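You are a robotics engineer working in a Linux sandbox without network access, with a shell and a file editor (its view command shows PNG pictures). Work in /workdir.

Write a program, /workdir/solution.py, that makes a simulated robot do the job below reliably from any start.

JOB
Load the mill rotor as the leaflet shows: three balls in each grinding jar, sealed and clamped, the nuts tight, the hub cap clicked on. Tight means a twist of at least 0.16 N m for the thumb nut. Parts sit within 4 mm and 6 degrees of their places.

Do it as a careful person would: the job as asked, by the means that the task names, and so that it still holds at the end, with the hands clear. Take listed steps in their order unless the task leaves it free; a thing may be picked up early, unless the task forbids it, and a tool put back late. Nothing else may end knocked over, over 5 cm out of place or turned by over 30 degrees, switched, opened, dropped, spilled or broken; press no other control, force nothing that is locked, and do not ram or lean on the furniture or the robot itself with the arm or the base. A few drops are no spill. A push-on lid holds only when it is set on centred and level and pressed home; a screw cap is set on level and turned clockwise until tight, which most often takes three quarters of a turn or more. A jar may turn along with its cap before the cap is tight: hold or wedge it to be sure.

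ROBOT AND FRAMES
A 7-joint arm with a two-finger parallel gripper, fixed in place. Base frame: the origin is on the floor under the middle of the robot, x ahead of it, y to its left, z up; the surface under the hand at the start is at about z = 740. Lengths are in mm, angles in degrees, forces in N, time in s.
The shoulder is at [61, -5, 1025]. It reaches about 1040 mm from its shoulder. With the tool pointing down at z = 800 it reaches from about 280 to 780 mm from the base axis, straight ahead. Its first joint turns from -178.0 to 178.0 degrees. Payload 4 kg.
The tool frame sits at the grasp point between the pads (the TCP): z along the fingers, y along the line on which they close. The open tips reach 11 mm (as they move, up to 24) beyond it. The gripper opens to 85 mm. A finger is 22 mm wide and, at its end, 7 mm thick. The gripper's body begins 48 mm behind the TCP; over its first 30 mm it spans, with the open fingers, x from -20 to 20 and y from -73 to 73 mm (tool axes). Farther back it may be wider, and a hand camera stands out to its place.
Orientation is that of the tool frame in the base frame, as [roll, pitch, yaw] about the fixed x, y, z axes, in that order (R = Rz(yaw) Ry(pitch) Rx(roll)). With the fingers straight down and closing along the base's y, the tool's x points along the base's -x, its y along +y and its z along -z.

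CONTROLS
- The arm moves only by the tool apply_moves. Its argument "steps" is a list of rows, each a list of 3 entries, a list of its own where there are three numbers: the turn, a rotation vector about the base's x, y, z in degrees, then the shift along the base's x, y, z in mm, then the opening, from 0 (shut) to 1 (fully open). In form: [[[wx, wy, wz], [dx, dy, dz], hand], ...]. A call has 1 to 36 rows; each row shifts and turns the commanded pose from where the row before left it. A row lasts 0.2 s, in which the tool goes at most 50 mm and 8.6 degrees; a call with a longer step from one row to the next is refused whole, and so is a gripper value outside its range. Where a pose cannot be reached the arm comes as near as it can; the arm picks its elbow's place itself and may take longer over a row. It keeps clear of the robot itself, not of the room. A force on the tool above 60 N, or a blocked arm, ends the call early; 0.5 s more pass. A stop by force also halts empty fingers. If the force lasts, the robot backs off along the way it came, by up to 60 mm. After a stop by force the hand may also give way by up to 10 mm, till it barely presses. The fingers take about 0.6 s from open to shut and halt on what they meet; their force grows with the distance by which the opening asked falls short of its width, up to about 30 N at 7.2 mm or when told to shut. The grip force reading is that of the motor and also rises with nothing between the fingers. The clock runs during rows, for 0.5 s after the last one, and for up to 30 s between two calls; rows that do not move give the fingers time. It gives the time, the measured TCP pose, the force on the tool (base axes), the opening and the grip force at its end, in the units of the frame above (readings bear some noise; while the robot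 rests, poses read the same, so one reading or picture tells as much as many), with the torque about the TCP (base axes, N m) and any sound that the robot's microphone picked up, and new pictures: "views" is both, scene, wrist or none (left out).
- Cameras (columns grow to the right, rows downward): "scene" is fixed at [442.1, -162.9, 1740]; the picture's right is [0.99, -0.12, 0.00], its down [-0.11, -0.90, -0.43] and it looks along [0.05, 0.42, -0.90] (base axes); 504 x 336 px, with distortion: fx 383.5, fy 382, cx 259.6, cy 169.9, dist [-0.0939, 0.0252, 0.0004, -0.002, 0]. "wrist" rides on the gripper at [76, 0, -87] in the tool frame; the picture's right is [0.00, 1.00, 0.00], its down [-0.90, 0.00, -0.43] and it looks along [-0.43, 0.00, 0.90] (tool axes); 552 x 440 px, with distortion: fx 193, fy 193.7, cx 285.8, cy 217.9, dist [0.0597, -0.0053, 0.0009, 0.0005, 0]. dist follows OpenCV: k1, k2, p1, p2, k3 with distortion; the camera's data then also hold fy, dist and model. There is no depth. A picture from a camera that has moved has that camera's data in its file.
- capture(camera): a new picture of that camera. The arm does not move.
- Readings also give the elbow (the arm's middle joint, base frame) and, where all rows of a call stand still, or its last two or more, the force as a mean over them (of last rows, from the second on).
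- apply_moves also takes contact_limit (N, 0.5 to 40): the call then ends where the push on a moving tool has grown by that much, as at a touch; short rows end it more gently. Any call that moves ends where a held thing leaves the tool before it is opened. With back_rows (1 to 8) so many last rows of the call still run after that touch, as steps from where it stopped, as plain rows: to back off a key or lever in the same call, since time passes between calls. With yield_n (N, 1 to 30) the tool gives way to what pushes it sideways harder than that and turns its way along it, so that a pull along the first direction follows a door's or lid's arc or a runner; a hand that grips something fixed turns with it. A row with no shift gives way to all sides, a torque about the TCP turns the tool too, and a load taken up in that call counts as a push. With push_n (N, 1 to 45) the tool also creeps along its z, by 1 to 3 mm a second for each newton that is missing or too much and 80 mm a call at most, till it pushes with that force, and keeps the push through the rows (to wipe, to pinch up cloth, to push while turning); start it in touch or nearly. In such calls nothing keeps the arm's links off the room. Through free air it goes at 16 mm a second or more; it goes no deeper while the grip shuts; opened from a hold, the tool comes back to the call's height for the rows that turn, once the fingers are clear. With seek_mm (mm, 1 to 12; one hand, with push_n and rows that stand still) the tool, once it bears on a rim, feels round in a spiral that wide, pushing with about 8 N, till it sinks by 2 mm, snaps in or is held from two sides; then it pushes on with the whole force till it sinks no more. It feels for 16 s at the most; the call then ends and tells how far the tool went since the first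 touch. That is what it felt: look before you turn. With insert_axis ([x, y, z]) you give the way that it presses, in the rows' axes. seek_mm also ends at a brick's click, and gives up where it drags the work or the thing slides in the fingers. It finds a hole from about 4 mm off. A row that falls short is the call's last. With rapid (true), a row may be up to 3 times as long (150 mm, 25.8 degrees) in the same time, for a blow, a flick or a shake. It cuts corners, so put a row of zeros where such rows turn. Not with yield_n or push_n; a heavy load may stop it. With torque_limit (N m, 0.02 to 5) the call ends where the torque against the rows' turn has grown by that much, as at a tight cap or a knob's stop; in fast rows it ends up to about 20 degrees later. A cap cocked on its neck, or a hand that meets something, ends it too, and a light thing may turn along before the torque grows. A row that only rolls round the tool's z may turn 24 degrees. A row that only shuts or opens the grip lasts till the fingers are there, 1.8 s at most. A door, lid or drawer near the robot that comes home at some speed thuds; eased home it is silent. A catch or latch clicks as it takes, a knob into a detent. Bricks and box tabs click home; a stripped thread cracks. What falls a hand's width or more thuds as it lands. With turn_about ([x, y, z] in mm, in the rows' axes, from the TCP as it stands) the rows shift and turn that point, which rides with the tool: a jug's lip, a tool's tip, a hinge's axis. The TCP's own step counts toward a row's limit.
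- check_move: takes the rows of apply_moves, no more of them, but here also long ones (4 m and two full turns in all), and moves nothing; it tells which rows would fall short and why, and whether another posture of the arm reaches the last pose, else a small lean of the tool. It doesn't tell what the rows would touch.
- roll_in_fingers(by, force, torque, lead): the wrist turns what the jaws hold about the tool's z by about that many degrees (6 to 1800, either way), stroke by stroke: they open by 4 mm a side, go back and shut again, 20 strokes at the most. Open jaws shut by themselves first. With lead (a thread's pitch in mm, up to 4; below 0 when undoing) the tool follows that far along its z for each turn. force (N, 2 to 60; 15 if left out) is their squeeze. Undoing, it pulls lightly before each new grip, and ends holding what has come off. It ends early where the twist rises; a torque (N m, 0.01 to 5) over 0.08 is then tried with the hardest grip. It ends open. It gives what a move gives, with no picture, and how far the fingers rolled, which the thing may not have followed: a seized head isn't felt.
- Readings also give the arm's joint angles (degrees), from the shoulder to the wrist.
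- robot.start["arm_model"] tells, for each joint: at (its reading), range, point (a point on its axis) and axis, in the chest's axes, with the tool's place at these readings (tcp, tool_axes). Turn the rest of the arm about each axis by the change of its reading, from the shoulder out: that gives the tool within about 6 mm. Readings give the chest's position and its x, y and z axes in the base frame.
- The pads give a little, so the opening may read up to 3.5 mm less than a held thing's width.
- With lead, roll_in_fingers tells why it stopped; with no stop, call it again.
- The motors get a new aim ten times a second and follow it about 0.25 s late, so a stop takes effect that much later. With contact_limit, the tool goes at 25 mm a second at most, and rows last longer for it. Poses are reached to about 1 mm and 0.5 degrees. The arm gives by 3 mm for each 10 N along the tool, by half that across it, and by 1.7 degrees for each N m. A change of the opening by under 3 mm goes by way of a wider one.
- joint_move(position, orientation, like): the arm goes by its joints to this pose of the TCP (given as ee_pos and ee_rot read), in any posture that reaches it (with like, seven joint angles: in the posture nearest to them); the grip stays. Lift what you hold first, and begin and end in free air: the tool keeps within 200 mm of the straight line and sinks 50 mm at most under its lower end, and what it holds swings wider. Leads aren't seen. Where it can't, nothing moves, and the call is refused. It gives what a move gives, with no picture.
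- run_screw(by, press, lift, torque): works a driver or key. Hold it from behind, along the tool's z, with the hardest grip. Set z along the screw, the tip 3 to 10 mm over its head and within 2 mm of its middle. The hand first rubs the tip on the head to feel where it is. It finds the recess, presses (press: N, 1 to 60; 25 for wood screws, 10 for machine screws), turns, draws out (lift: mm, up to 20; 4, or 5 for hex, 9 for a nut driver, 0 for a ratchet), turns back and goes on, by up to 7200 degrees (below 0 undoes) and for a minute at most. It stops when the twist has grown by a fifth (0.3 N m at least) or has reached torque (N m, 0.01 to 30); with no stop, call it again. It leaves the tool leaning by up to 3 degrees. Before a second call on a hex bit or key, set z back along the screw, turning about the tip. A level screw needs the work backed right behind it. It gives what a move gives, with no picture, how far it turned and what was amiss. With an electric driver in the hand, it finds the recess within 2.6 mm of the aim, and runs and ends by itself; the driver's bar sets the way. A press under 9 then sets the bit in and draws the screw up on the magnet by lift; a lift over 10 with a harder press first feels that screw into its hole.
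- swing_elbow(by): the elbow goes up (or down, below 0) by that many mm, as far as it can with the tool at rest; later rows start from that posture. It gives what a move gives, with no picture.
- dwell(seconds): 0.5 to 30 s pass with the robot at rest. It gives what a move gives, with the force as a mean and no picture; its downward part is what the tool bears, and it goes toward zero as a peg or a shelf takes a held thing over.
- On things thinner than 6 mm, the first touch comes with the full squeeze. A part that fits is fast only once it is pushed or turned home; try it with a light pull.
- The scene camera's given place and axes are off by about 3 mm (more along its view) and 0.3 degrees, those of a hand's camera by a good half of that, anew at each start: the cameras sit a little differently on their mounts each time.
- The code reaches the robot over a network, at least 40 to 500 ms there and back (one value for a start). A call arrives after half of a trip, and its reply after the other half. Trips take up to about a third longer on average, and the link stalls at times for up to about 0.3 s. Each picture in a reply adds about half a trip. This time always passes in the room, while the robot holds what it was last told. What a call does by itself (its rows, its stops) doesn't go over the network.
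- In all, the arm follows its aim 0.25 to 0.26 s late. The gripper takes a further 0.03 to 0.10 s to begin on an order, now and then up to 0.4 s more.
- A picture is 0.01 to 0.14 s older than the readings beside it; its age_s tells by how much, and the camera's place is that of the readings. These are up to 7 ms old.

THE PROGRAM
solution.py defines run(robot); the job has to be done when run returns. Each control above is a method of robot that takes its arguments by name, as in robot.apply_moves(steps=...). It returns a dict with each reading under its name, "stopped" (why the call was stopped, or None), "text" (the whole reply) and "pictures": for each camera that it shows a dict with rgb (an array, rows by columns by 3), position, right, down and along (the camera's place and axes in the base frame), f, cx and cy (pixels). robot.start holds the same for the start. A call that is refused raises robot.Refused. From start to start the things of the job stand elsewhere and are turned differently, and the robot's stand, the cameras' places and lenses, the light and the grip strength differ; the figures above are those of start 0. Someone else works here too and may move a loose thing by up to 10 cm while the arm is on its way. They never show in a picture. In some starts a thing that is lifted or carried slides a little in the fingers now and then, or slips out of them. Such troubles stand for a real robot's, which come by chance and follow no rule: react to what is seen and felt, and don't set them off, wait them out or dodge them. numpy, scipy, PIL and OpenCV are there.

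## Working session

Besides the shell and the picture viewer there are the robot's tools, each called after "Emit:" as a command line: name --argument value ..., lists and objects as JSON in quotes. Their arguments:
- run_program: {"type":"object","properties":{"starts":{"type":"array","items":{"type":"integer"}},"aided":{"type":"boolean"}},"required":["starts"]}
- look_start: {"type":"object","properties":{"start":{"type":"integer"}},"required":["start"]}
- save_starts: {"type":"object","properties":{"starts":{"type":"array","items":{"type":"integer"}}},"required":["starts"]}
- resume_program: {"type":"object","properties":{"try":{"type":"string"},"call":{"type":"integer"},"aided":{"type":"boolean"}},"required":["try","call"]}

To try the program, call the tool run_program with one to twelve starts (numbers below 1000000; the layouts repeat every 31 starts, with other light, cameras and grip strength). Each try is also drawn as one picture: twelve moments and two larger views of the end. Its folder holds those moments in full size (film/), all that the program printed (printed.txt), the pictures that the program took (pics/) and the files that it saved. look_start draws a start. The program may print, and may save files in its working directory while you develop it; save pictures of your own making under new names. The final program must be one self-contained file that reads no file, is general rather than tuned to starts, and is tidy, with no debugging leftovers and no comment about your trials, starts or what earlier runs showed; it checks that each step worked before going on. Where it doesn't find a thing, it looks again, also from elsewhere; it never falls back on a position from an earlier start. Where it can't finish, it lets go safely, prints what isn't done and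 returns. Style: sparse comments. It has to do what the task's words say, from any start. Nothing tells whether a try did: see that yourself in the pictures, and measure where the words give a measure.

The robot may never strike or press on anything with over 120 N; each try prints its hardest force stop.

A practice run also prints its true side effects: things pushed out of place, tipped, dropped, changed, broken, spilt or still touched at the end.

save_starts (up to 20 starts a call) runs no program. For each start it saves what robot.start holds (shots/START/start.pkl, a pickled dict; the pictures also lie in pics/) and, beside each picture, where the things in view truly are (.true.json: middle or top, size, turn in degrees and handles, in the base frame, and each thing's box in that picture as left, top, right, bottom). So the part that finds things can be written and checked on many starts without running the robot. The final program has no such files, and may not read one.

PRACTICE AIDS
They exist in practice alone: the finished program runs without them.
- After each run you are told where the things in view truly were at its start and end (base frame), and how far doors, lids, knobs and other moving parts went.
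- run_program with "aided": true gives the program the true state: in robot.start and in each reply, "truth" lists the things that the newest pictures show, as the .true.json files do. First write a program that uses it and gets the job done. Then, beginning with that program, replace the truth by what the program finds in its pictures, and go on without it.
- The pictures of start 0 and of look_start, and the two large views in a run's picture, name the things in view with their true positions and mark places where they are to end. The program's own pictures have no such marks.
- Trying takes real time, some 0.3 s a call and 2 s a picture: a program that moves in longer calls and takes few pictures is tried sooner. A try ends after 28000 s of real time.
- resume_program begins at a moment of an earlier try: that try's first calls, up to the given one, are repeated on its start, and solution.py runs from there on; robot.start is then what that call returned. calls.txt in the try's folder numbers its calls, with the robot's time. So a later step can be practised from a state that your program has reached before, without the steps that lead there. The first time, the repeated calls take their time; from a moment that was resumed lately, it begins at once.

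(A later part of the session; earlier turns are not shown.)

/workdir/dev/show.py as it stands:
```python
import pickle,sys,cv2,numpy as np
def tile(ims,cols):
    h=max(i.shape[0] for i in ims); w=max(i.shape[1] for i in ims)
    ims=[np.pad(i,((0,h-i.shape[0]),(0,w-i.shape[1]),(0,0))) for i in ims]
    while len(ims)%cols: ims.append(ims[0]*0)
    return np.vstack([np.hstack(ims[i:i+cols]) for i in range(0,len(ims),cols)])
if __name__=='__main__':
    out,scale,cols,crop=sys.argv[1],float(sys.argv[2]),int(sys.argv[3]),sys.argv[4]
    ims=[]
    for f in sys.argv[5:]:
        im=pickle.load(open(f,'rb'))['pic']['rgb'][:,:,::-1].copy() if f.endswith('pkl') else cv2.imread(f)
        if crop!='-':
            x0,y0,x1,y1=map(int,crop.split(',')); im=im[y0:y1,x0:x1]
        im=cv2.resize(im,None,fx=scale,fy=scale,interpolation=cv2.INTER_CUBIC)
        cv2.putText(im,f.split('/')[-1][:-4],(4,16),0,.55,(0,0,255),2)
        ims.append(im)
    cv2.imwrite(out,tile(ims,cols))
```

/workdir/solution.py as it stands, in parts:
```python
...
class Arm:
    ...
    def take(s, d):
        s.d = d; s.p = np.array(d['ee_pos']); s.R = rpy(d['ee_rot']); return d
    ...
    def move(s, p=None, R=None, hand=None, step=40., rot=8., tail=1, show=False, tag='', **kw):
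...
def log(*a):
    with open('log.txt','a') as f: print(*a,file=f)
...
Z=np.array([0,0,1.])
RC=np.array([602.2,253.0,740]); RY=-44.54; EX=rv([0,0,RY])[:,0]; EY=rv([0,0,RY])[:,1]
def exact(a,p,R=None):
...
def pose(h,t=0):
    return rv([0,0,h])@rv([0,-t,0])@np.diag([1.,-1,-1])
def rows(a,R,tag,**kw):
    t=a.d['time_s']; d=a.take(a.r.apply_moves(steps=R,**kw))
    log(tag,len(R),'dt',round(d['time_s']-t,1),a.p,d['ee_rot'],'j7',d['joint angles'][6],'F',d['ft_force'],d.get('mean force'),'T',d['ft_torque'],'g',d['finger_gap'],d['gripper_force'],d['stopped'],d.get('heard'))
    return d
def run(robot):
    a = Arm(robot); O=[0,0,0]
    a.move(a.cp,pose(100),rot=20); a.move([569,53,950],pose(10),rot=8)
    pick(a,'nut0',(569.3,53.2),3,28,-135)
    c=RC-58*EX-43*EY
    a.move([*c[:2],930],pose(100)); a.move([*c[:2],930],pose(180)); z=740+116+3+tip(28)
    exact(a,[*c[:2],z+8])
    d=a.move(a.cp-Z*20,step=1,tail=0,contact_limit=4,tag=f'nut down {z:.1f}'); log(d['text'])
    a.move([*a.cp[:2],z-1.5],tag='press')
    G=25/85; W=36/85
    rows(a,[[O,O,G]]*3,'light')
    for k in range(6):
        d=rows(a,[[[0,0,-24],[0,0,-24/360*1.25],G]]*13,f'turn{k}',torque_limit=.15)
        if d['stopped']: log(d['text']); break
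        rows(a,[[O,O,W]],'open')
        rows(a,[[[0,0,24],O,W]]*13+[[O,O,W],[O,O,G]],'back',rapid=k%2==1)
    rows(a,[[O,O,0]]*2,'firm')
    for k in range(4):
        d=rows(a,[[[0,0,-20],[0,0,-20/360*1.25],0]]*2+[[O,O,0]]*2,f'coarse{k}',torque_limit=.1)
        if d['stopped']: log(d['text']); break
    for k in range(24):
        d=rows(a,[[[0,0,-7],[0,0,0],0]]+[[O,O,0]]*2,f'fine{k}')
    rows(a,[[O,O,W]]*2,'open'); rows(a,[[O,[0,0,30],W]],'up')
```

```bash
cd /workdir; python3 - <<'E'
s=open('solution.py').read()
s=s.replace("RC=np.array([602.2,253.0,740])","RC=np.array([603.7,254.0,740])").replace("(569.3,53.2)","(570.8,54.2)")
s=s.replace("""        rows(a,[[O,O,W]],'open')
        rows(a,[[[0,0,24]""","""        if k==0:
            rows(a,[[O,[0,0,3.5],G]]+[[O,O,G]]*2,'tug'); rows(a,[[O,[0,0,-2.5],G]],'untug')
        rows(a,[[O,O,W]],'open')
        rows(a,[[[0,0,24]""")
s=s.replace("    G=25/85;","    d=robot.capture(camera='wrist'); log({k:v for k,v in d.items() if k!='pictures'})\n    G=25/85;")
open('solution.py','w').write(s)
E
```

```text
(no output)
```

Emit:
run_program --starts '[0]'

```text
start 0: the program ran to its end; ended at 164 s after 74 calls; force stops 0; side effects: none; picture: runs/011_start0/film.png
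truly, at the start (base frame, mm): mill rotor middle [604.0, 254.0, 798.0], turned -45.0 degrees; grinding jar middle [502.0, 368.0, 767.0], turned -32.0 degrees; grinding ball middle [462.0, 182.0, 756.0], turned 24.0 degrees; grinding ball middle [627.0, -37.0, 748.0], turned -100.0 degrees; grinding ball middle [396.0, 170.0, 748.0], turned 114.0 degrees; seal ring middle [318.0, 293.0, 758.0], turned 45.0 degrees; grinding jar lid middle [427.0, 421.0, 751.0], turned 151.0 degrees; clamp bar middle [773.0, 158.0, 746.0], turned -42.0 degrees; grinding jar middle [476.0, 488.0, 767.0], turned 153.0 degrees; grinding ball middle [275.0, 240.0, 748.0], turned -86.0 degrees; grinding ball middle [375.0, 124.0, 748.0], turned 78.0 degrees; grinding ball middle [698.0, 74.0, 748.0], turned 172.0 degrees; seal ring middle [376.0, 236.0, 758.0], turned 45.0 degrees; grinding jar lid middle [429.0, 299.0, 751.0], turned -60.0 degrees; clamp bar middle [835.0, 127.0, 746.0], turned -39.0 degrees; hub cap middle [536.0, -2.0, 749.0], turned -54.0 degrees
truly, at the end (base frame, mm): mill rotor middle [603.0, 254.0, 798.0], turned -45.0 degrees; grinding jar middle [502.0, 368.0, 767.0], turned -32.0 degrees; grinding ball middle [462.0, 182.0, 756.0], turned 24.0 degrees; grinding ball middle [627.0, -37.0, 748.0], turned -100.0 degrees; grinding ball middle [396.0, 170.0, 748.0], turned 114.0 degrees; seal ring middle [318.0, 293.0, 758.0], turned 45.0 degrees; grinding jar lid middle [427.0, 421.0, 751.0], turned 151.0 degrees; clamp bar middle [773.0, 158.0, 746.0], turned -42.0 degrees; grinding jar middle [476.0, 488.0, 767.0], turned 153.0 degrees; grinding ball middle [275.0, 240.0, 748.0], turned -86.0 degrees; grinding ball middle [375.0, 124.0, 748.0], turned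 78.0 degrees; grinding ball middle [698.0, 74.0, 748.0], turned 172.0 degrees; seal ring middle [376.0, 236.0, 758.0], turned 45.0 degrees; grinding jar lid middle [429.0, 299.0, 751.0], turned -60.0 degrees; clamp bar middle [835.0, 127.0, 746.0], turned -39.0 degrees; hub cap middle [536.0, -2.0, 749.0], turned -54.0 degrees
```

```bash
cd /workdir; tail -n +17 runs/011_start0/log.txt | grep -v -E '^(elbow|chest|joint angles|ee_|ft_|time_s|finger_gap|gripper_f)' | cut -c1-330
```

```text
corr [531.6 264.9 890.4] err [ 0.1 -0.7  1.6] [ 0.  -0.1  0. ]  27.7 F [-0.2, 0.0, -0.6] [0.03, 0.01, 0.03] g 28.8 29.7 {}
corr [532.  264.7 889.7] err [ 0.6 -0.8  0.5] [ 0. -0.  0.]  28.7 F [-0.8, 0.0, -1.1] [0.01, 0.0, 0.01] g 28.8 30.6 {}
nut down 883.1 [532.  264.7 869.7] err [-0.2 -0.6 12.9] [-0.2  0.  -0.1] stopped in row 11: the force on the tool changed by as much  31.8 F [0.6, 0.2, 0.9] [-0.09, 0.0, 0.01] g 28.8 29.9 {}
joints allow a turn about the tool's z of: [360.0, -60.0]
stopped in row 11: the force on the tool changed by as much as was asked; the commanded pose now lies on the row's line, as far along as the tool got
press [531.8 264.1 881.6] err [0. 0. 1.] [0. 0. 0.]  33.0 F [-1.1, -2.4, 2.9] [-0.06, 0.02, -0.03] g 28.8 29.4 {}
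{'stopped': None, 'text': 'taken', 'taken': ''}
light 3 dt 1.8 [531.8 264.1 882.5] [179.9, 0.1, 179.9] j7 149.1 F [-0.9, -2.9, 2.6] [-0.97, -2.54, 2.11] T [-0.1, 0.03, 0.01] g 28.8 12.8 None None
turn0 13 dt 5.7 [532.9 265.  881.2] [179.9, 0.3, -132.1] j7 -117.2 F [2.9, 1.6, 1.1] None T [0.0, -0.11, 0.02] g 27.6 9.9 None None
tug 3 dt 1.4 [532.8 264.9 881.2] [179.9, 0.3, -132.2] j7 -117.3 F [5.3, 2.0, -4.3] [4.52, 2.22, -4.74] T [0.06, -0.06, -0.04] g 27.6 9.7 None None
untug 1 dt 1.1 [532.8 264.9 881.2] [179.9, 0.3, -132.2] j7 -117.3 F [4.5, 1.9, -1.9] None T [0.02, -0.07, 0.01] g 27.6 9.7 None None
open 1 dt 1.6 [532.8 264.9 881.1] [179.9, 0.3, -132.3] j7 -117.4 F [-0.4, -0.5, 0.4] [-0.16, 0.06, -0.09] T [-0.03, -0.01, 0.0] g 36.3 0.0 None None
back 15 dt 6.1 [531.5 263.9 881.2] [180.0, -0.1, -179.8] j7 113.5 F [-0.3, -2.5, 1.0] [-0.29, -0.76, 0.66] T [-0.14, 0.01, 0.03] g 28.8 11.8 None None
turn1 13 dt 5.3 [531.4 263.3 878.9] [-179.8, -0.2, -132.5] j7 -120.7 F [-1.4, -6.1, 0.4] None T [-0.06, 0.03, 0.02] g 28.8 10.6 None None
open 1 dt 2.0 [531.3 263.5 879. ] [-179.8, -0.1, -132.8] j7 -121.1 F [-0.1, -0.6, 0.3] [0.12, -1.12, -0.88] T [0.02, -0.01, -0.01] g 35.7 0.1 None None
back 15 dt 6.0 [532.2 264.1 880.3] [-179.9, 0.2, -180.0] j7 114.6 F [1.5, -2.1, 2.0] [0.84, -0.82, 1.6] T [0.0, 0.0, 0.02] g 28.8 11.3 None None
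turn2 13 dt 5.2 [530.9 262.8 878. ] [179.9, 0.0, -132.3] j7 -120.3 F [-3.4, -5.8, 1.0] None T [-0.09, 0.13, 0.0] g 27.7 10.6 None None
open 1 dt 1.6 [531.  262.9 878.2] [179.9, 0.0, -132.5] j7 -120.6 F [-0.2, -0.3, 0.1] [-0.36, -0.28, -0.49] T [-0.01, -0.02, -0.01] g 36.2 0.1 None None
back 15 dt 6.3 [531.9 264.  879.1] [-180.0, 0.0, 179.9] j7 114.5 F [0.6, -1.7, 0.0] [-0.07, -0.64, 0.52] T [0.06, -0.02, 0.02] g 28.6 11.6 None None
turn3 13 dt 5.2 [531.5 263.5 876.7] [-180.0, 0.0, -132.5] j7 -120.5 F [0.1, -5.4, 0.1] None T [-0.03, 0.01, 0.02] g 28.6 10.5 None None
open 1 dt 2.1 [531.4 263.6 876.8] [180.0, 0.0, -132.8] j7 -120.8 F [-0.1, 0.6, 0.3] [-0.08, -0.55, -0.42] T [0.01, -0.01, 0.01] g 36.2 0.0 None None
back 15 dt 5.9 [532.5 264.  877.6] [179.9, 0.0, -179.9] j7 113.9 F [1.9, -2.5, 1.0] [0.06, -1.46, 0.98] T [-0.02, 0.0, 0.0] g 29.0 11.9 None None
turn4 13 dt 5.2 [530.9 263.1 875.7] [-179.9, -0.3, -132.6] j7 -123.7 F [-1.1, -4.2, 0.1] None T [-0.06, 0.04, 0.0] g 27.5 8.2 None None
open 1 dt 1.7 [530.9 263.2 875.8] [-179.9, -0.3, -132.8] j7 -124.0 F [0.9, 0.0, 0.4] [-0.02, -0.15, 0.06] T [-0.01, -0.02, 0.02] g 36.2 0.1 None None
back 15 dt 6.3 [531.8 263.9 875.9] [179.9, 0.1, -179.8] j7 113.6 F [-0.9, -0.6, 0.8] [-0.24, -0.51, 0.22] T [0.0, 0.01, -0.01] g 28.7 12.0 None None
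turn5 13 dt 5.3 [531.7 264.  874.5] [-179.9, 0.1, -132.3] j7 -123.3 F [-0.3, -4.6, -0.2] None T [-0.05, 0.04, 0.0] g 28.7 11.0 None None
open 1 dt 2.0 [531.6 264.2 874.6] [180.0, 0.1, -132.6] j7 -123.6 F [-0.4, -1.2, -0.5] [0.23, -1.14, -0.37] T [-0.01, 0.0, 0.02] g 35.9 0.1 None None
back 15 dt 5.8 [532.8 264.1 874.7] [180.0, 0.2, -179.9] j7 112.7 F [2.5, 0.3, 0.0] [1.43, -0.04, 0.3] T [0.12, -0.01, 0.0] g 28.9 11.9 None None
firm 2 dt 1.5 [532.8 264.1 874.7] [-179.9, 0.3, -179.9] j7 112.6 F [2.5, -0.3, -0.2] [2.55, 0.23, -0.07] T [0.05, -0.04, 0.02] g 28.9 28.6 None None
coarse0 4 dt 1.7 [532.6 263.5 874.2] [-180.0, -0.1, 140.0] j7 86.8 F [2.6, -1.0, 0.1] [2.31, -1.1, -0.03] T [0.04, -0.01, 0.04] g 28.9 28.1 None None
coarse1 4 dt 1.7 [532.1 263.3 874. ] [-179.9, 0.0, 99.9] j7 63.4 F [3.1, -1.9, -0.2] [2.71, -1.42, 0.3] T [0.01, -0.04, 0.0] g 28.9 28.2 None None
coarse2 4 dt 1.6 [531.5 263.5 873.7] [180.0, 0.0, 59.7] j7 40.1 F [-0.3, -2.9, 0.2] [0.72, -2.3, 0.07] T [0.0, -0.02, 0.0] g 28.9 28.0 None None
coarse3 4 dt 1.7 [531.3 263.9 873.5] [180.0, 0.1, 19.4] j7 16.3 F [0.4, -2.9, 0.0] [0.13, -3.01, 0.4] T [0.1, 0.06, -0.01] g 28.9 28.4 None None
fine0 3 dt 1.4 [531.3 264.  873.5] [180.0, 0.2, 12.6] j7 10.1 F [0.4, -2.6, 0.7] [0.12, -3.31, 0.0] T [0.01, -0.02, 0.04] g 28.9 27.4 None None
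fine1 3 dt 1.3 [531.3 264.  873.5] [180.0, 0.2, 5.7] j7 4.0 F [0.3, -3.3, -0.1] [-0.25, -2.62, 0.28] T [-0.03, 0.0, -0.03] g 28.9 28.4 None None
fine2 3 dt 1.4 [531.5 264.  873.5] [-180.0, 0.2, -1.5] j7 -2.5 F [0.8, -3.4, 1.1] [-0.34, -3.1, 0.19] T [0.04, 0.01, 0.01] g 28.9 28.0 None None
fine3 3 dt 1.5 [531.5 264.1 873.5] [-180.0, 0.2, -8.3] j7 -7.9 F [0.1, -2.2, 0.0] [0.16, -2.49, -0.04] T [0.0, -0.01, 0.02] g 28.9 28.3 None None
fine4 3 dt 1.4 [531.5 264.2 873.5] [180.0, 0.2, -15.0] j7 -14.0 F [0.7, -2.9, 0.0] [-0.26, -3.27, -0.22] T [0.05, -0.01, 0.04] g 28.9 28.5 None None
fine5 3 dt 1.4 [531.6 264.2 873.5] [180.0, 0.2, -22.1] j7 -20.4 F [0.2, -4.0, 0.7] [-0.22, -3.77, 0.15] T [0.01, 0.02, -0.02] g 28.9 28.3 None None
fine6 3 dt 1.4 [531.6 264.3 873.4] [180.0, 0.2, -29.1] j7 -26.7 F [0.0, -2.4, 0.5] [0.12, -3.19, 0.11] T [0.01, -0.01, 0.01] g 28.9 27.8 None None
fine7 3 dt 2.1 [531.6 264.3 873.4] [-179.9, 0.2, -35.8] j7 -32.1 F [1.2, -1.1, -0.5] [0.33, -0.89, -0.08] T [-0.01, -0.02, -0.01] g 28.9 27.7 None None
fine8 3 dt 1.5 [531.6 264.4 873.4] [-179.9, 0.1, -43.2] j7 -38.8 F [2.0, -0.2, -0.2] [2.23, -0.42, -0.47] T [-0.02, -0.01, 0.02] g 28.9 27.8 None None
fine9 3 dt 2.1 [531.7 264.4 873.4] [-179.9, 0.1, -49.8] j7 -44.9 F [1.1, -1.5, -2.4] [0.71, -0.11, -0.54] T [-0.02, -0.03, -0.03] g 28.9 28.3 None None
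fine10 3 dt 1.4 [531.8 264.5 873.4] [-179.9, 0.2, -57.0] j7 -51.4 F [-0.8, 0.3, -2.1] [0.07, -0.36, -2.81] T [0.02, -0.02, -0.05] g 28.9 27.8 None None
fine11 3 dt 1.4 [531.8 264.5 873.3] [-179.9, 0.2, -64.0] j7 -57.9 F [-0.3, 0.5, -0.5] [-0.26, 0.32, -1.38] T [-0.02, -0.01, 0.01] g 28.9 27.8 None None
fine12 3 dt 1.5 [531.8 264.7 873.3] [-180.0, -0.1, -71.0] j7 -63.9 F [0.3, 0.8, -2.3] [0.1, -0.13, -2.52] T [-0.02, -0.05, 0.03] g 28.9 27.5 None None
fine13 3 dt 1.4 [531.9 264.7 873.3] [179.9, -0.1, -78.1] j7 -70.4 F [-0.2, 0.3, -3.0] [-0.47, -0.05, -3.38] T [-0.01, -0.01, 0.01] g 28.9 28.1 None None
fine14 3 dt 1.4 [531.9 264.8 873.3] [179.9, -0.1, -85.0] j7 -76.9 F [0.2, 0.1, -3.0] [-0.13, -0.05, -3.16] T [0.02, -0.01, 0.0] g 28.9 27.9 None None
fine15 3 dt 1.4 [532.  264.7 873.3] [180.0, 0.0, -92.0] j7 -83.3 F [0.2, 2.4, -3.9] [0.51, 1.67, -3.26] T [0.01, -0.01, 0.0] g 28.9 27.6 None None
fine16 3 dt 1.4 [532.1 264.7 873.3] [-180.0, 0.1, -98.9] j7 -89.6 F [1.8, 4.3, -3.4] [1.32, 3.18, -3.89] T [0.05, -0.03, 0.05] g 28.9 28.0 None None
fine17 3 dt 1.4 [532.1 264.6 873.2] [180.0, 0.2, -105.9] j7 -95.5 F [-0.1, 2.6, -4.0] [0.81, 2.98, -3.89] T [0.05, -0.02, 0.03] g 28.9 27.6 None None
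fine18 3 dt 1.4 [532.2 264.6 873.2] [180.0, 0.2, -112.8] j7 -102.0 F [0.9, 0.3, -3.6] [0.41, 0.45, -3.34] T [-0.04, -0.03, -0.02] g 28.9 27.7 None None
fine19 3 dt 1.4 [532.2 264.6 873.2] [-180.0, 0.2, -119.9] j7 -108.6 F [2.8, -0.2, -3.6] [2.46, 0.21, -3.98] T [0.04, 0.03, 0.05] g 28.9 27.8 None None
fine20 3 dt 1.4 [532.2 264.5 873.2] [-179.9, 0.2, -126.7] j7 -115.0 F [3.1, -1.6, -3.2] [2.45, 0.21, -3.81] T [-0.02, 0.0, 0.08] g 28.7 27.2 None None
fine21 3 dt 1.4 [532.  264.2 873.3] [-179.8, 0.2, -134.3] j7 -121.8 F [2.5, -1.7, -3.6] [2.5, -2.26, -3.37] T [-0.03, -0.01, -0.1] g 27.8 26.2 None None
fine22 3 dt 1.4 [531.9 264.  873.6] [-179.8, -0.2, -140.7] j7 -128.2 F [2.5, -2.1, -2.7] [3.05, -2.01, -3.39] T [0.01, -0.01, 0.13] g 27.5 25.5 None None
fine23 3 dt 1.4 [531.8 264.  873.6] [-179.9, 0.1, -147.7] j7 -134.6 F [2.7, -2.6, -3.3] [2.7, -2.63, -3.59] T [-0.03, -0.02, 0.16] g 27.5 25.6 None None
open 2 dt 2.7 [531.7 264.1 870.9] [-179.9, 0.1, -147.7] j7 -134.5 F [-0.5, 0.6, -0.7] [0.0, -0.09, -0.25] T [0.01, 0.03, -0.01] g 35.5 0.1 None None
up 1 dt 1.1 [530.9 264.9 903.9] [-179.9, 0.2, -147.7] j7 -136.3 F [-0.1, -0.2, -0.2] None T [0.04, 0.0, -0.01] g 35.5 0.0 None None
```

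```bash
cd /workdir; tail -5 runs/011_start0/calls.txt | cut -c1-200; python3 - <<'E'
s=open('solution.py').read()
i=s.index('def run(robot)')
s=s[:i]+'''def run(robot):
    a = Arm(robot); O=[0,0,0]; W=36/85
    rows(a,[[O,O,0]]*3,'hold')
    rows(a,[[O,O,W]],'open')
    rows(a,[[[0,0,24],O,W]]*10+[[O,O,W],[O,O,0]],'back')
    for k in range(30):
        d=rows(a,[[[0,0,-4],[0,0,0],0]]+[[O,O,0]]*2,f'fine{k}')
    rows(a,[[O,O,W]],'open')
    rows(a,[[[0,0,24],O,W]]*4+[[O,O,W],[O,O,0]],'back')
    for k in range(3):
        d=rows(a,[[[0,0,-4],[0,0,0],0]]*15,f'lim{k}',torque_limit=.2)
        rows(a,[[O,O,0]]*3,'hold')
    rows(a,[[O,O,W]]*2,'open'); rows(a,[[O,[0,0,30],W]],'up')
'''
open('solution.py','w').write(s)
E
```

```text
70 157.2 s apply_moves
71 158.6 s apply_moves
72 160.0 s apply_moves
73 162.7 s apply_moves
74 163.8 s apply_moves
```

Emit:
resume_program --try "011_start0" --call 72

```text
start 0: the program ran to its end; ended at 229 s after 43 calls; force stops 0; side effects: none; picture: runs/012_start0/film.png
truly, at the start (base frame, mm): mill rotor middle [604.0, 254.0, 798.0], turned -45.0 degrees; grinding jar middle [502.0, 368.0, 767.0], turned -32.0 degrees; grinding ball middle [462.0, 182.0, 756.0], turned 24.0 degrees; grinding ball middle [627.0, -37.0, 748.0], turned -100.0 degrees; grinding ball middle [396.0, 170.0, 748.0], turned 114.0 degrees; seal ring middle [318.0, 293.0, 758.0], turned 45.0 degrees; grinding jar lid middle [427.0, 421.0, 751.0], turned 151.0 degrees; clamp bar middle [773.0, 158.0, 746.0], turned -42.0 degrees; grinding jar middle [476.0, 488.0, 767.0], turned 153.0 degrees; grinding ball middle [275.0, 240.0, 748.0], turned -86.0 degrees; grinding ball middle [375.0, 124.0, 748.0], turned 78.0 degrees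; grinding ball middle [698.0, 74.0, 748.0], turned 172.0 degrees; seal ring middle [376.0, 236.0, 758.0], turned 45.0 degrees; grinding jar lid middle [429.0, 299.0, 751.0], turned -60.0 degrees; clamp bar middle [835.0, 127.0, 746.0], turned -39.0 degrees; hub cap middle [536.0, -2.0, 749.0], turned -54.0 degrees
truly, at the end (base frame, mm): mill rotor middle [603.0, 254.0, 798.0], turned -45.0 degrees; grinding jar middle [502.0, 368.0, 767.0], turned -32.0 degrees; grinding ball middle [462.0, 182.0, 756.0], turned 24.0 degrees; grinding ball middle [627.0, -37.0, 748.0], turned -100.0 degrees; seal ring middle [318.0, 293.0, 758.0], turned 45.0 degrees; grinding jar lid middle [427.0, 421.0, 751.0], turned 151.0 degrees; clamp bar middle [773.0, 158.0, 746.0], turned -42.0 degrees; grinding jar middle [476.0, 488.0, 767.0], turned 153.0 degrees; grinding ball middle [275.0, 240.0, 748.0], turned -86.0 degrees; grinding ball middle [375.0, 124.0, 748.0], turned 78.0 degrees; grinding ball middle [698.0, 74.0, 748.0], turned 172.0 degrees; seal ring middle [376.0, 236.0, 758.0], turned 45.0 degrees; grinding jar lid middle [429.0, 299.0, 751.0], turned -60.0 degrees; clamp bar middle [835.0, 127.0, 746.0], turned -39.0 degrees; hub cap middle [536.0, -2.0, 749.0], turned -54.0 degrees; thumb nut middle [668.0, 29.0, 748.0], turned -119.0 degrees
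```

```bash
cd /workdir; cat runs/012_start0/log.txt | cut -c1-250 | awk '{$2="";$3="";$4=""; print}'
```

```text
hold    [531.8 264. 873.3] [-179.9, 0.1, -147.8] j7 -134.6 F [2.6, -2.8, -3.1] [2.94, -2.63, -3.33] T [-0.06, -0.07, 0.17] g 27.7 26.0 None None
open    [531.9 264.1 870.8] [-179.9, 0.1, -147.8] j7 -134.6 F [-0.6, 0.8, -0.3] [-0.14, -0.24, -0.29] T [0.0, 0.02, 0.0] g 35.4 0.0 None None
back    [532. 265.2 873.6] [179.9, 0.0, 92.1] j7 20.7 F [2.6, 0.4, 0.8] [0.63, 0.19, -0.17] T [-0.02, 0.0, 0.03] g 28.7 29.5 None None
fine0    [532. 265.2 873.5] [179.9, -0.2, 88.3] j7 17.3 F [1.7, 1.9, 0.3] [2.25, 1.03, 0.17] T [0.0, 0.03, 0.25] g 28.7 29.5 None None
fine1    [532.1 264.9 873.2] [180.0, -0.3, 84.5] j7 13.9 F [2.7, 2.7, -0.8] [1.95, 1.75, 0.0] T [0.0, 0.01, 0.21] g 28.7 30.0 None None
fine2    [532.1 264.6 873.1] [180.0, -0.1, 80.2] j7 9.9 F [2.8, 1.1, 0.2] [3.25, 0.97, -0.18] T [0.06, -0.03, 0.16] g 28.7 29.7 None None
fine3    [532.1 264.1 873.1] [-180.0, -0.1, 76.3] j7 5.9 F [3.4, 0.2, -0.5] [3.15, -0.18, 0.01] T [0.0, -0.01, 0.11] g 28.7 30.0 None None
fine4    [532.1 264.2 873.1] [179.9, 0.0, 72.0] j7 2.0 F [3.2, -0.1, -0.2] [2.7, -0.24, -0.07] T [-0.01, -0.04, 0.08] g 28.2 29.9 None None
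fine5    [532.2 264.4 873.1] [179.9, 0.1, 68.0] j7 -1.7 F [3.4, -0.9, 0.3] [2.46, -0.28, -0.09] T [0.0, 0.02, -0.01] g 28.2 30.7 None None
fine6    [531.7 263.9 873.2] [179.9, 0.1, 64.2] j7 -5.2 F [2.8, -0.5, 0.7] [2.46, -0.31, -0.18] T [0.02, -0.02, 0.13] g 27.3 30.1 None None
fine7    [531.7 263.9 873.2] [179.8, 0.2, 60.5] j7 -8.5 F [3.0, -0.5, 0.0] [3.6, -0.81, -0.09] T [0.05, -0.02, 0.25] g 27.3 29.5 None None
fine8    [531.7 263.9 873.2] [179.9, 0.0, 56.4] j7 -12.7 F [1.1, -1.5, 0.2] [0.7, -1.89, -0.2] T [-0.04, 0.01, 0.3] g 27.3 30.1 None None
fine9    [532.3 264.3 873. ] [179.9, 0.0, 52.7] j7 -16.0 F [2.0, -1.2, 0.9] [2.53, -0.89, 0.15] T [0.03, 0.01, 0.41] g 27.8 30.4 None None
fine10    [532.4 264.5 872.9] [179.8, -0.2, 48.7] j7 -19.7 F [3.6, -0.5, 0.7] [2.87, -0.81, 0.02] T [0.02, -0.01, 0.29] g 28.5 29.7 None None
fine11    [532.2 264.2 872.9] [179.9, -0.3, 44.6] j7 -23.5 F [3.9, -1.1, 0.6] [2.58, -1.52, 0.24] T [0.03, -0.01, 0.32] g 28.9 30.0 None None
fine12    [532. 264. 872.9] [-180.0, -0.2, 40.3] j7 -27.3 F [3.3, -1.2, 0.1] [2.49, -1.35, 0.17] T [0.05, -0.03, 0.2] g 28.9 29.4 None None
fine13    [532.1 264. 872.9] [-180.0, -0.2, 36.3] j7 -30.8 F [-0.9, -0.5, -2.0] [0.93, -0.88, -0.28] T [0.0, -0.02, 0.15] g 28.9 29.6 None None
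fine14    [532.2 264.1 873. ] [180.0, -0.2, 32.2] j7 -34.9 F [2.6, 0.7, -2.1] [0.82, 0.15, -0.47] T [0.07, 0.07, 0.09] g 28.9 29.6 None None
fine15    [531.4 263.8 873. ] [180.0, -0.1, 28.1] j7 -38.6 F [-1.2, -1.5, -0.5] [-0.82, -0.85, -0.39] T [-0.05, 0.03, 0.04] g 28.6 29.3 None None
fine16    [531.8 264. 873.1] [-179.9, 0.0, 24.1] j7 -42.0 F [0.3, 0.0, -3.5] [-0.08, -0.15, -2.71] T [0.01, -0.01, -0.04] g 28.0 29.6 None None
fine17    [531.7 264. 873.2] [-179.9, 0.0, 20.5] j7 -45.2 F [-0.3, -0.2, -1.1] [-0.23, -0.49, -0.84] T [0.0, 0.05, 0.25] g 27.6 30.0 None None
fine18    [531.6 264.1 873.1] [-180.0, 0.1, 16.6] j7 -49.1 F [-1.0, -1.9, -0.7] [-1.09, -1.98, -0.2] T [-0.03, 0.0, 0.41] g 27.8 29.7 None None
fine19    [531.6 264.1 873. ] [180.0, 0.2, 12.9] j7 -52.3 F [-0.1, 0.2, -3.0] [-0.25, -0.14, -2.87] T [0.01, 0.03, 0.31] g 28.2 29.8 None None
fine20    [531.6 264.1 873. ] [180.0, 0.0, 8.3] j7 -56.5 F [-0.8, 0.2, -3.4] [-0.13, -0.57, -3.52] T [0.02, -0.02, 0.22] g 29.0 29.9 None None
fine21    [531.8 264.2 873. ] [180.0, 0.0, 4.5] j7 -59.7 F [0.3, -0.7, -2.8] [0.26, -0.02, -2.99] T [0.03, 0.01, 0.2] g 29.0 29.8 None None
fine22    [531. 264.2 873. ] [179.9, 0.1, 0.1] j7 -63.6 F [-0.4, -2.6, -2.3] [-0.18, -1.42, -3.29] T [0.02, 0.0, 0.18] g 29.0 30.0 None None
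fine23    [531.4 264.3 873. ] [179.9, 0.1, -3.9] j7 -67.5 F [0.2, -1.2, -0.8] [0.17, -0.9, -1.34] T [0.02, -0.02, 0.08] g 29.0 30.2 None None
fine24    [531. 264.3 873. ] [179.9, 0.2, -7.8] j7 -70.9 F [-1.2, 1.2, -2.9] [-0.71, 0.16, -2.58] T [0.02, 0.05, 0.0] g 28.4 30.0 None None
fine25    [531.6 264.3 873.1] [-179.9, -0.2, -12.1] j7 -74.9 F [1.4, 0.4, -3.2] [0.98, -0.05, -2.77] T [0.09, -0.01, -0.06] g 28.1 29.9 None None
fine26    [531.6 264.3 873.2] [-179.9, -0.2, -15.5] j7 -77.8 F [0.3, -0.4, 0.5] [-0.15, -0.25, -0.71] T [-0.01, 0.02, 0.29] g 27.5 29.8 None None
fine27    [531.9 264.2 873.1] [-179.9, -0.2, -19.1] j7 -80.9 F [1.0, 0.0, 0.3] [1.05, -0.25, -0.77] T [0.0, 0.02, 0.47] g 28.2 29.7 None None
fine28    [531.5 264.3 873.2] [-179.9, 0.2, -23.3] j7 -84.9 F [-0.2, -0.9, -0.1] [-0.52, -0.36, -0.8] T [0.05, -0.02, 0.27] g 28.4 30.2 None None
fine29    [531.5 264.3 873.1] [-179.9, 0.2, -27.6] j7 -88.6 F [-0.3, -0.5, -1.0] [-0.26, 0.35, -0.2] T [0.03, 0.02, 0.27] g 28.7 30.1 None None
open    [531.5 264.5 873.3] [-179.8, -0.2, -28.1] j7 -89.4 F [-0.4, -0.1, -0.2] [0.0, -0.05, -0.48] T [-0.03, 0.01, 0.01] g 36.1 0.0 None None
back    [532.2 265. 873.5] [-180.0, -0.2, 68.1] j7 -2.3 F [0.4, -0.9, 0.5] [0.03, 0.22, 0.19] T [-0.02, -0.03, 0.0] g 28.7 29.8 None None
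lim0    [532.3 264.8 873.2] [-179.9, -0.1, 56.6] j7 -12.5 F [-0.7, 0.1, 0.0] None T [0.0, 0.01, -0.22] g 27.2 29.4 stopped in row 5: the torque grew by the amount asked; the commanded pose is now the measured one None
hold    [532.3 264.9 873.2] [-179.9, -0.1, 56.7] j7 -12.5 F [-0.5, 0.5, 0.6] [-0.13, 0.69, -0.17] T [-0.04, -0.01, -0.2] g 27.2 30.0 None None
lim1    [532.3 264.8 873.1] [-179.9, -0.1, 55.2] j7 -13.7 F [0.1, 0.3, -0.1] None T [-0.01, 0.05, -0.08] g 27.2 29.7 stopped in row 2: the torque grew by the amount asked; the commanded pose is now the measured one None
hold    [532.3 264.8 873.1] [-179.9, -0.1, 55.2] j7 -13.7 F [-0.1, 0.0, -0.1] [-0.18, 0.24, -0.04] T [0.0, -0.01, -0.07] g 27.2 29.5 None None
lim2    [532.5 265.1 873. ] [180.0, -0.2, 54.6] j7 -14.1 F [0.0, 0.6, -0.4] None T [-0.04, 0.0, -0.02] g 27.2 30.0 stopped in row 2: the torque grew by the amount asked; the commanded pose is now the measured one None
hold    [532.5 265.1 873. ] [180.0, -0.2, 54.6] j7 -14.1 F [0.6, 1.4, 0.2] [0.83, 0.92, 0.09] T [-0.04, 0.0, 0.0] g 27.2 29.5 None None
open    [532.5 265.1 873.1] [180.0, -0.1, 54.6] j7 -14.1 F [-0.6, 0.3, -0.5] [0.07, 0.14, 0.03] T [0.03, 0.01, 0.0] g 35.4 0.0 None None
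up    [532.4 264.9 904. ] [180.0, -0.2, 54.6] j7 -12.4 F [-0.5, -0.2, -0.5] None T [0.03, 0.03, 0.01] g 35.4 0.1 None None
```

```bash
cd /workdir; python3 - <<'E'
s=open('solution.py').read()
i=s.index('def run(robot)')
s=s[:i]+'''def run(robot):
    a = Arm(robot); O=[0,0,0]
    a.move(a.cp,pose(100),rot=20); a.move([569,53,950],pose(10),rot=8)
    def rel(d,n=1,tail=0):
        a.cp=a.cp+d; a.take(robot.apply_moves(steps=[[O,list(np.array(d,float)/n),1]]*n+[[O,O,1]]*tail)); return (a.p-a.cp).round(1)
    for P in ([560,0,950],[700,0,930],[400,0,900]):
        a.move(P)
        log('settle',rel([0,0,-30]),*[rel([0,0,0]) for i in range(6)])
        for d in ([.3,0,0],[-.3,0,0],[0,.3,0],[0,-.3,0],[0,0,-.3]):
            log('step',d,*[rel(d) for i in range(8)])
        log('down2',*[rel([0,0,-2],2) for i in range(8)])
        log('up',rel([0,0,40]),rel([0,10,0]),rel([0,-10,0]),rel([10,0,0]),rel([-10,0,0]))
        log('tail',rel([0,10,0],1,3),rel([0,-10,0],1,3),rel([10,0,0],1,3),rel([-10,0,0],1,3),rel([0,0,-10],1,3),rel([0,0,10],1,3))
        log('slow',rel([0,10,0],8),rel([0,-10,0],8),rel([10,0,0],8),rel([-10,0,0],8),rel([0,0,-10],8),rel([0,0,10],8))
'''
open('solution.py','w').write(s)
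E
```

```text
(no output)
```

Emit:
run_program --starts '[0]'

```text
start 0: the program ran to its end; ended at 272 s after 221 calls; force stops 0; side effects: none; picture: runs/013_start0/film.png
truly, at the start (base frame, mm): mill rotor middle [604.0, 254.0, 798.0], turned -45.0 degrees; grinding jar middle [502.0, 368.0, 767.0], turned -32.0 degrees; grinding ball middle [462.0, 182.0, 756.0], turned 24.0 degrees; grinding ball middle [627.0, -37.0, 748.0], turned -100.0 degrees; grinding ball middle [396.0, 170.0, 748.0], turned 114.0 degrees; seal ring middle [318.0, 293.0, 758.0], turned 45.0 degrees; grinding jar lid middle [427.0, 421.0, 751.0], turned 151.0 degrees; clamp bar middle [773.0, 158.0, 746.0], turned -42.0 degrees; grinding jar middle [476.0, 488.0, 767.0], turned 153.0 degrees; grinding ball middle [275.0, 240.0, 748.0], turned -86.0 degrees; grinding ball middle [375.0, 124.0, 748.0], turned 78.0 degrees; grinding ball middle [698.0, 74.0, 748.0], turned 172.0 degrees; seal ring middle [376.0, 236.0, 758.0], turned 45.0 degrees; grinding jar lid middle [429.0, 299.0, 751.0], turned -60.0 degrees; clamp bar middle [835.0, 127.0, 746.0], turned -39.0 degrees; hub cap middle [536.0, -2.0, 749.0], turned -54.0 degrees
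truly, at the end (base frame, mm): mill rotor middle [604.0, 254.0, 798.0], turned -45.0 degrees; grinding jar middle [502.0, 368.0, 767.0], turned -32.0 degrees; grinding ball middle [462.0, 182.0, 756.0], turned 24.0 degrees; grinding ball middle [627.0, -37.0, 748.0], turned -100.0 degrees; grinding ball middle [396.0, 170.0, 748.0], turned 114.0 degrees; seal ring middle [318.0, 293.0, 758.0], turned 45.0 degrees; grinding jar lid middle [427.0, 421.0, 751.0], turned 151.0 degrees; clamp bar middle [773.0, 158.0, 746.0], turned -42.0 degrees; grinding jar middle [476.0, 488.0, 767.0], turned 153.0 degrees; grinding ball middle [275.0, 240.0, 748.0], turned -86.0 degrees; grinding ball middle [375.0, 124.0, 748.0], turned 78.0 degrees; grinding ball middle [698.0, 74.0, 748.0], turned 172.0 degrees; seal ring middle [376.0, 236.0, 758.0], turned 45.0 degrees; grinding jar lid middle [429.0, 299.0, 751.0], turned -60.0 degrees; clamp bar middle [835.0, 127.0, 746.0], turned -39.0 degrees; hub cap middle [536.0, -2.0, 749.0], turned -54.0 degrees
```

```bash
cd /workdir; cat runs/013_start0/log.txt | cut -c1-250 | sed 's/  */ /g'
```

```text
 [ 382.5 203.8 1091.4] err [-0.2 -0.4 0.3] [0.08 0.12 0. ] 2.1 F [-0.8, 0.1, 0.4] [-0.02, -0.01, -0.03] g 85.3 0.0 {}
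 [569. 53. 950.] err [-0.6 0.1 1.3] [-0.13 0.18 0.1 ] 5.7 F [-0.4, -0.2, -0.1] [0.01, 0.02, 0.0] g 85.3 0.0 {}
 [560. 0. 950.] err [-0.5 0.7 1.5] [0. 0. 0.1] 7.1 F [-0.3, -0.6, -0.5] [-0.01, 0.0, 0.02] g 85.3 0.0 {}
settle [-1.6 0.6 0.4] [-1.3 0.7 0.7] [-1.4 0.7 0.7] [-1.4 0.7 0.7] [-1.4 0.7 0.7] [-1.3 0.7 0.7] [-1.3 0.7 0.7]
step [0.3, 0, 0] [-1.7 0.7 0.7] [-1.1 0.7 -0.6] [-1.4 0.7 -0.4] [-0.6 -0.1 -0.6] [-0.7 0.4 -0.5] [-0.3 -0.5 -0.6] [-0.7 -0.5 -0.6] [ 0.1 -0.6 -0.6]
step [-0.3, 0, 0] [ 0.1 -0.5 -0.4] [ 0.4 -0.5 -0.5] [-0.6 -0.3 -0.5] [-0.1 -0.3 -0.4] [-1. -0.1 -0.4] [-0.7 -0.1 -0.3] [-0.4 -0.1 -0.3] [-0.1 -0.1 -0.3]
step [0, 0.3, 0] [-0.1 -0.4 -0.3] [-0.1 -0.7 -0.3] [-1.1 -0.5 -0.4] [-1.1 -0.8 -0.6] [-0.1 0. -0.5] [-0.4 -0.7 -0.2] [-0.5 0.1 -0.3] [-0.3 0.6 -0.2]
step [0, -0.3, 0] [-0.3 0.8 -0.3] [-0.6 0.2 -0.4] [-0.6 -0.6 -0.2] [-0.6 -0.2 -0.1] [-0.6 0.1 -0.1] [-0.6 0.4 -0.1] [-0.8 -0.4 -0.2] [-0.7 -0.1 -0.1]
step [0, 0, -0.3] [-0.8 0. 0.2] [-0.7 -0.2 0.6] [-0.8 -0.2 0.9] [-0.7 0. 0.1] [-0.8 0. 0.4] [-0.8 -0.1 0.8] [-0.8 0.1 -0. ] [-0.8 0. 0.3]
down2 [-0.7 0.1 0.1] [-0.4 -0.2 -0.1] [-0.3 0.1 0.4] [-0.4 0.2 0.1] [-0.4 0.1 0.2] [-0.5 0.2 0.3] [-1.1 0.1 -0.9] [-0.9 0. -1. ]
up [-2.1 0.9 1.1] [-1.1 -0.4 0.8] [-2.1 0.3 0.6] [-1.4 0. -0.1] [-0.8 0.1 0.1]
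tail [-0.4 -0.2 0.1] [-0.1 -0.1 0.1] [-0.6 -1.1 0.3] [-0.4 -0.4 -0. ] [-0.9 -0.4 0.4] [ 0. -1. -0.1]
slow [-0.3 -0.4 -1.4] [-1.8 -0.4 -0.9] [-0.8 0.1 0.8] [ 0.2 0. -0.1] [-0.4 -0.1 0.3] [-0.6 -0.3 0.5]
 [700. 0. 930.] err [-1. -0.6 -1.9] [-0.02 0.1 0.2 ] 95.6 F [0.3, -0.6, 0.1] [-0.01, -0.01, 0.05] g 85.3 0.0 {}
settle [-0.9 -1.7 -0.7] [-1. -1.8 -0.6] [-1. -1.8 -0.7] [-1. -1.8 -0.7] [-1. -1.8 -0.7] [-1. -1.8 -0.7] [-1. -1.8 -0.7]
step [0.3, 0, 0] [-1.2 -0.8 -0.3] [-1.5 -0.8 -0.5] [-0.8 -0. -0.4] [-1.1 -0.1 -0.3] [-1.4 -0.1 -0.3] [-0.6 -0.3 -0.4] [-0.9 -0.3 -0.4] [-1.2 -0.3 -0.4]
step [-0.3, 0, 0] [-0.9 -0.3 -0.4] [-0.6 -0.3 -0.4] [-0.3 -0.3 -0.4] [ 0. -0.3 -0.4] [-1.1 -0.9 -0.1] [-0.8 -1. -0.3] [-0.4 -1. -0.2] [-0.8 0. -0.2]
step [0, 0.3, 0] [-0.8 -0.3 -0.3] [-0.8 -0.6 -0.3] [-0.8 -1. -0.3] [-0.7 -0.1 -0.5] [-0.7 -0.5 -0.5] [-0.7 -0.8 -0.5] [-0.6 0.1 -0.4] [-0.7 -0.4 -0.5]
step [0, -0.3, 0] [-0.7 -0.1 -0.5] [-0.7 -1.1 -0.3] [-0.7 -0.7 -0.1] [-0.7 -0.4 -0.2] [-0.7 -0.1 -0.2] [-0.7 0.2 -0.2] [-0.7 0.5 -0.2] [ 0.1 -0.3 -0.6]
step [0, 0, -0.3] [-0.9 -0.1 0. ] [-0.9 -0.2 0.2] [-0.9 -0.2 0.5] [-0.9 0. -0.4] [-0.9 0. -0.1] [-0.9 0. 0.2] [-0.9 0. 0.5] [-1.1 0.1 -0. ]
down2 [-0.9 0. -0.7] [-0.9 -0.1 -0.5] [-0.1 -1.1 0.2] [-0.4 -0.3 0.1] [-0.8 -0.4 -0.3] [-0.3 -0.2 0.4] [-0.3 -0.4 -0.1] [-1.1 -0.3 -0.2]
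up [-0.1 -0.4 0.8] [-0.1 -0.2 0.6] [-0.5 -0.2 0.6] [-1.2 -0.4 0.1] [-0.1 0.3 0.3]
tail [-0.3 -0.4 -0.2] [-0.8 -0.9 -0.6] [-0.7 -0.8 0.1] [-0.9 -0.6 0.3] [-0.5 -0. -0.4] [-1.1 -1.1 -0.3]
slow [-0.5 -1. 0.2] [-0.7 0.4 -0.6] [-1.1 -0.4 -0.6] [-1.2 -0.4 -0.4] [-0.2 0.3 -0.3] [-0.3 -0.5 -0.2]
 [400. 0. 900.] err [ 1.3 -1.7 0. ] [ 0.02 -0.1 0.2 ] 185.0 F [0.1, -0.4, -0.3] [0.0, -0.02, 0.01] g 85.3 0.0 {}
settle [ 1.8 -1.7 -0.2] [ 1.6 -1.3 -0.1] [ 1.6 -1.3 -0.2] [ 1.6 -1.3 -0.1] [ 1.6 -1.3 -0.1] [ 1.6 -1.3 -0.1] [ 1.6 -1.3 -0.1]
step [0.3, 0, 0] [ 1.1 -0.5 -0.1] [ 0.8 -0.6 -0.2] [ 0.5 -0.6 -0.1] [ 0.2 -0.6 -0.2] [-0.1 -0.6 -0.2] [-0.4 -0.6 -0.2] [-0.7 -0.6 -0.1] [-1. -0.6 -0.2]
step [-0.3, 0, 0] [-0.7 -0.6 -0.1] [-1.1 -0.1 0. ] [-0.8 -0.2 -0.1] [-0.5 -0.2 0. ] [-0.2 -0.2 0. ] [-0.8 -0.1 0.1] [-0.6 -0.2 0.1] [-0.3 -0.2 0.1]
step [0, 0.3, 0] [-0.2 -0.5 0.1] [-0.3 -0.8 0.1] [-0.8 0.6 -0.5] [-0.8 0.2 -0.5] [-0.8 -0.1 -0.5] [-0.8 -0.4 -0.5] [-0.8 -0.7 -0.5] [-0.9 -1. -0.5]
step [0, -0.3, 0] [-0.9 -0.7 0.7] [-1. -0.4 0.5] [-0.9 -0.1 0.5] [-0.9 0.2 0.5] [-0.9 0.5 0.5] [-0.9 0.8 -0.5] [-0.9 0.1 -0.4] [-1.1 -0.4 0.8]
step [0, 0, -0.3] [-0.9 0.5 0.1] [-0.8 0.4 0.6] [-0.1 -0.8 -0.4] [-1.1 -0.5 -0. ] [-1.1 -0.5 0.2] [-1. 0.4 0.5] [-1.2 -0.5 -0.2] [-1.2 -0.6 0.3]
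down2 [-0.9 -0.5 -0.5] [-1.5 -0.1 -0.7] [-0.9 -0.1 0.2] [-0.8 0. -0. ] [-0.8 -0.8 -0.2] [-0.7 0.2 -0.2] [-0.6 0.4 -0.5] [-0.8 -0.9 0.6]
up [-0.1 0. 1. ] [-0.9 -0.8 0.7] [-0.4 -0.7 0.6] [-0.6 -0.1 -0.7] [-1.4 -0. 0.2]
tail [-0.9 -0.2 0.1] [-1. -0.9 1.1] [-1.2 -0.5 0.4] [-1. -0.6 0.4] [-0.6 -0.4 0.9] [-1.1 -0.1 0.4]
slow [-0.3 -1.2 -0.7] [-0.3 -0.1 -0.1] [-1.5 -0.6 -0.9] [-0.4 -0.2 -0.4] [-0.9 -0.1 -0.3] [-0.3 -0.3 -0.1]
```

```bash
cd /workdir; python3 - <<'E'
import sys,pickle,cv2,numpy as np
sys.path.insert(0,'dev')
from show import tile
ims=[]
for f,box in (('005_start0/rot0',(150,30,430,290)),('009_start22/w1',(210,70,450,300)),('007_start0/balls',(150,30,430,290)),('007_start0/ball1_done',(170,100,410,330)),('007_start0/ring0_over',(170,130,410,360)),('007_start0/lid1_over',(170,130,410,360)),('007_start0/bar0_over',(150,70,430,360)),('008_start0/nut1_over',(170,130,410,360))):
    try: im=pickle.load(open(f'runs/{f}.pkl','rb'))['pic']['rgb'][:,:,::-1]
    except Exception as e: print(e); continue
    x0,y0,x1,y1=box; im=cv2.resize(im[y0:y1,x0:x1],None,fx=1.8,fy=1.8,interpolation=cv2.INTER_CUBIC); cv2.putText(im,f[-12:],(4,16),0,.55,(0,0,255),2); ims.append(im)
cv2.imwrite('v/a.png',tile(ims,4))
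E
```

```text
(no output)
```

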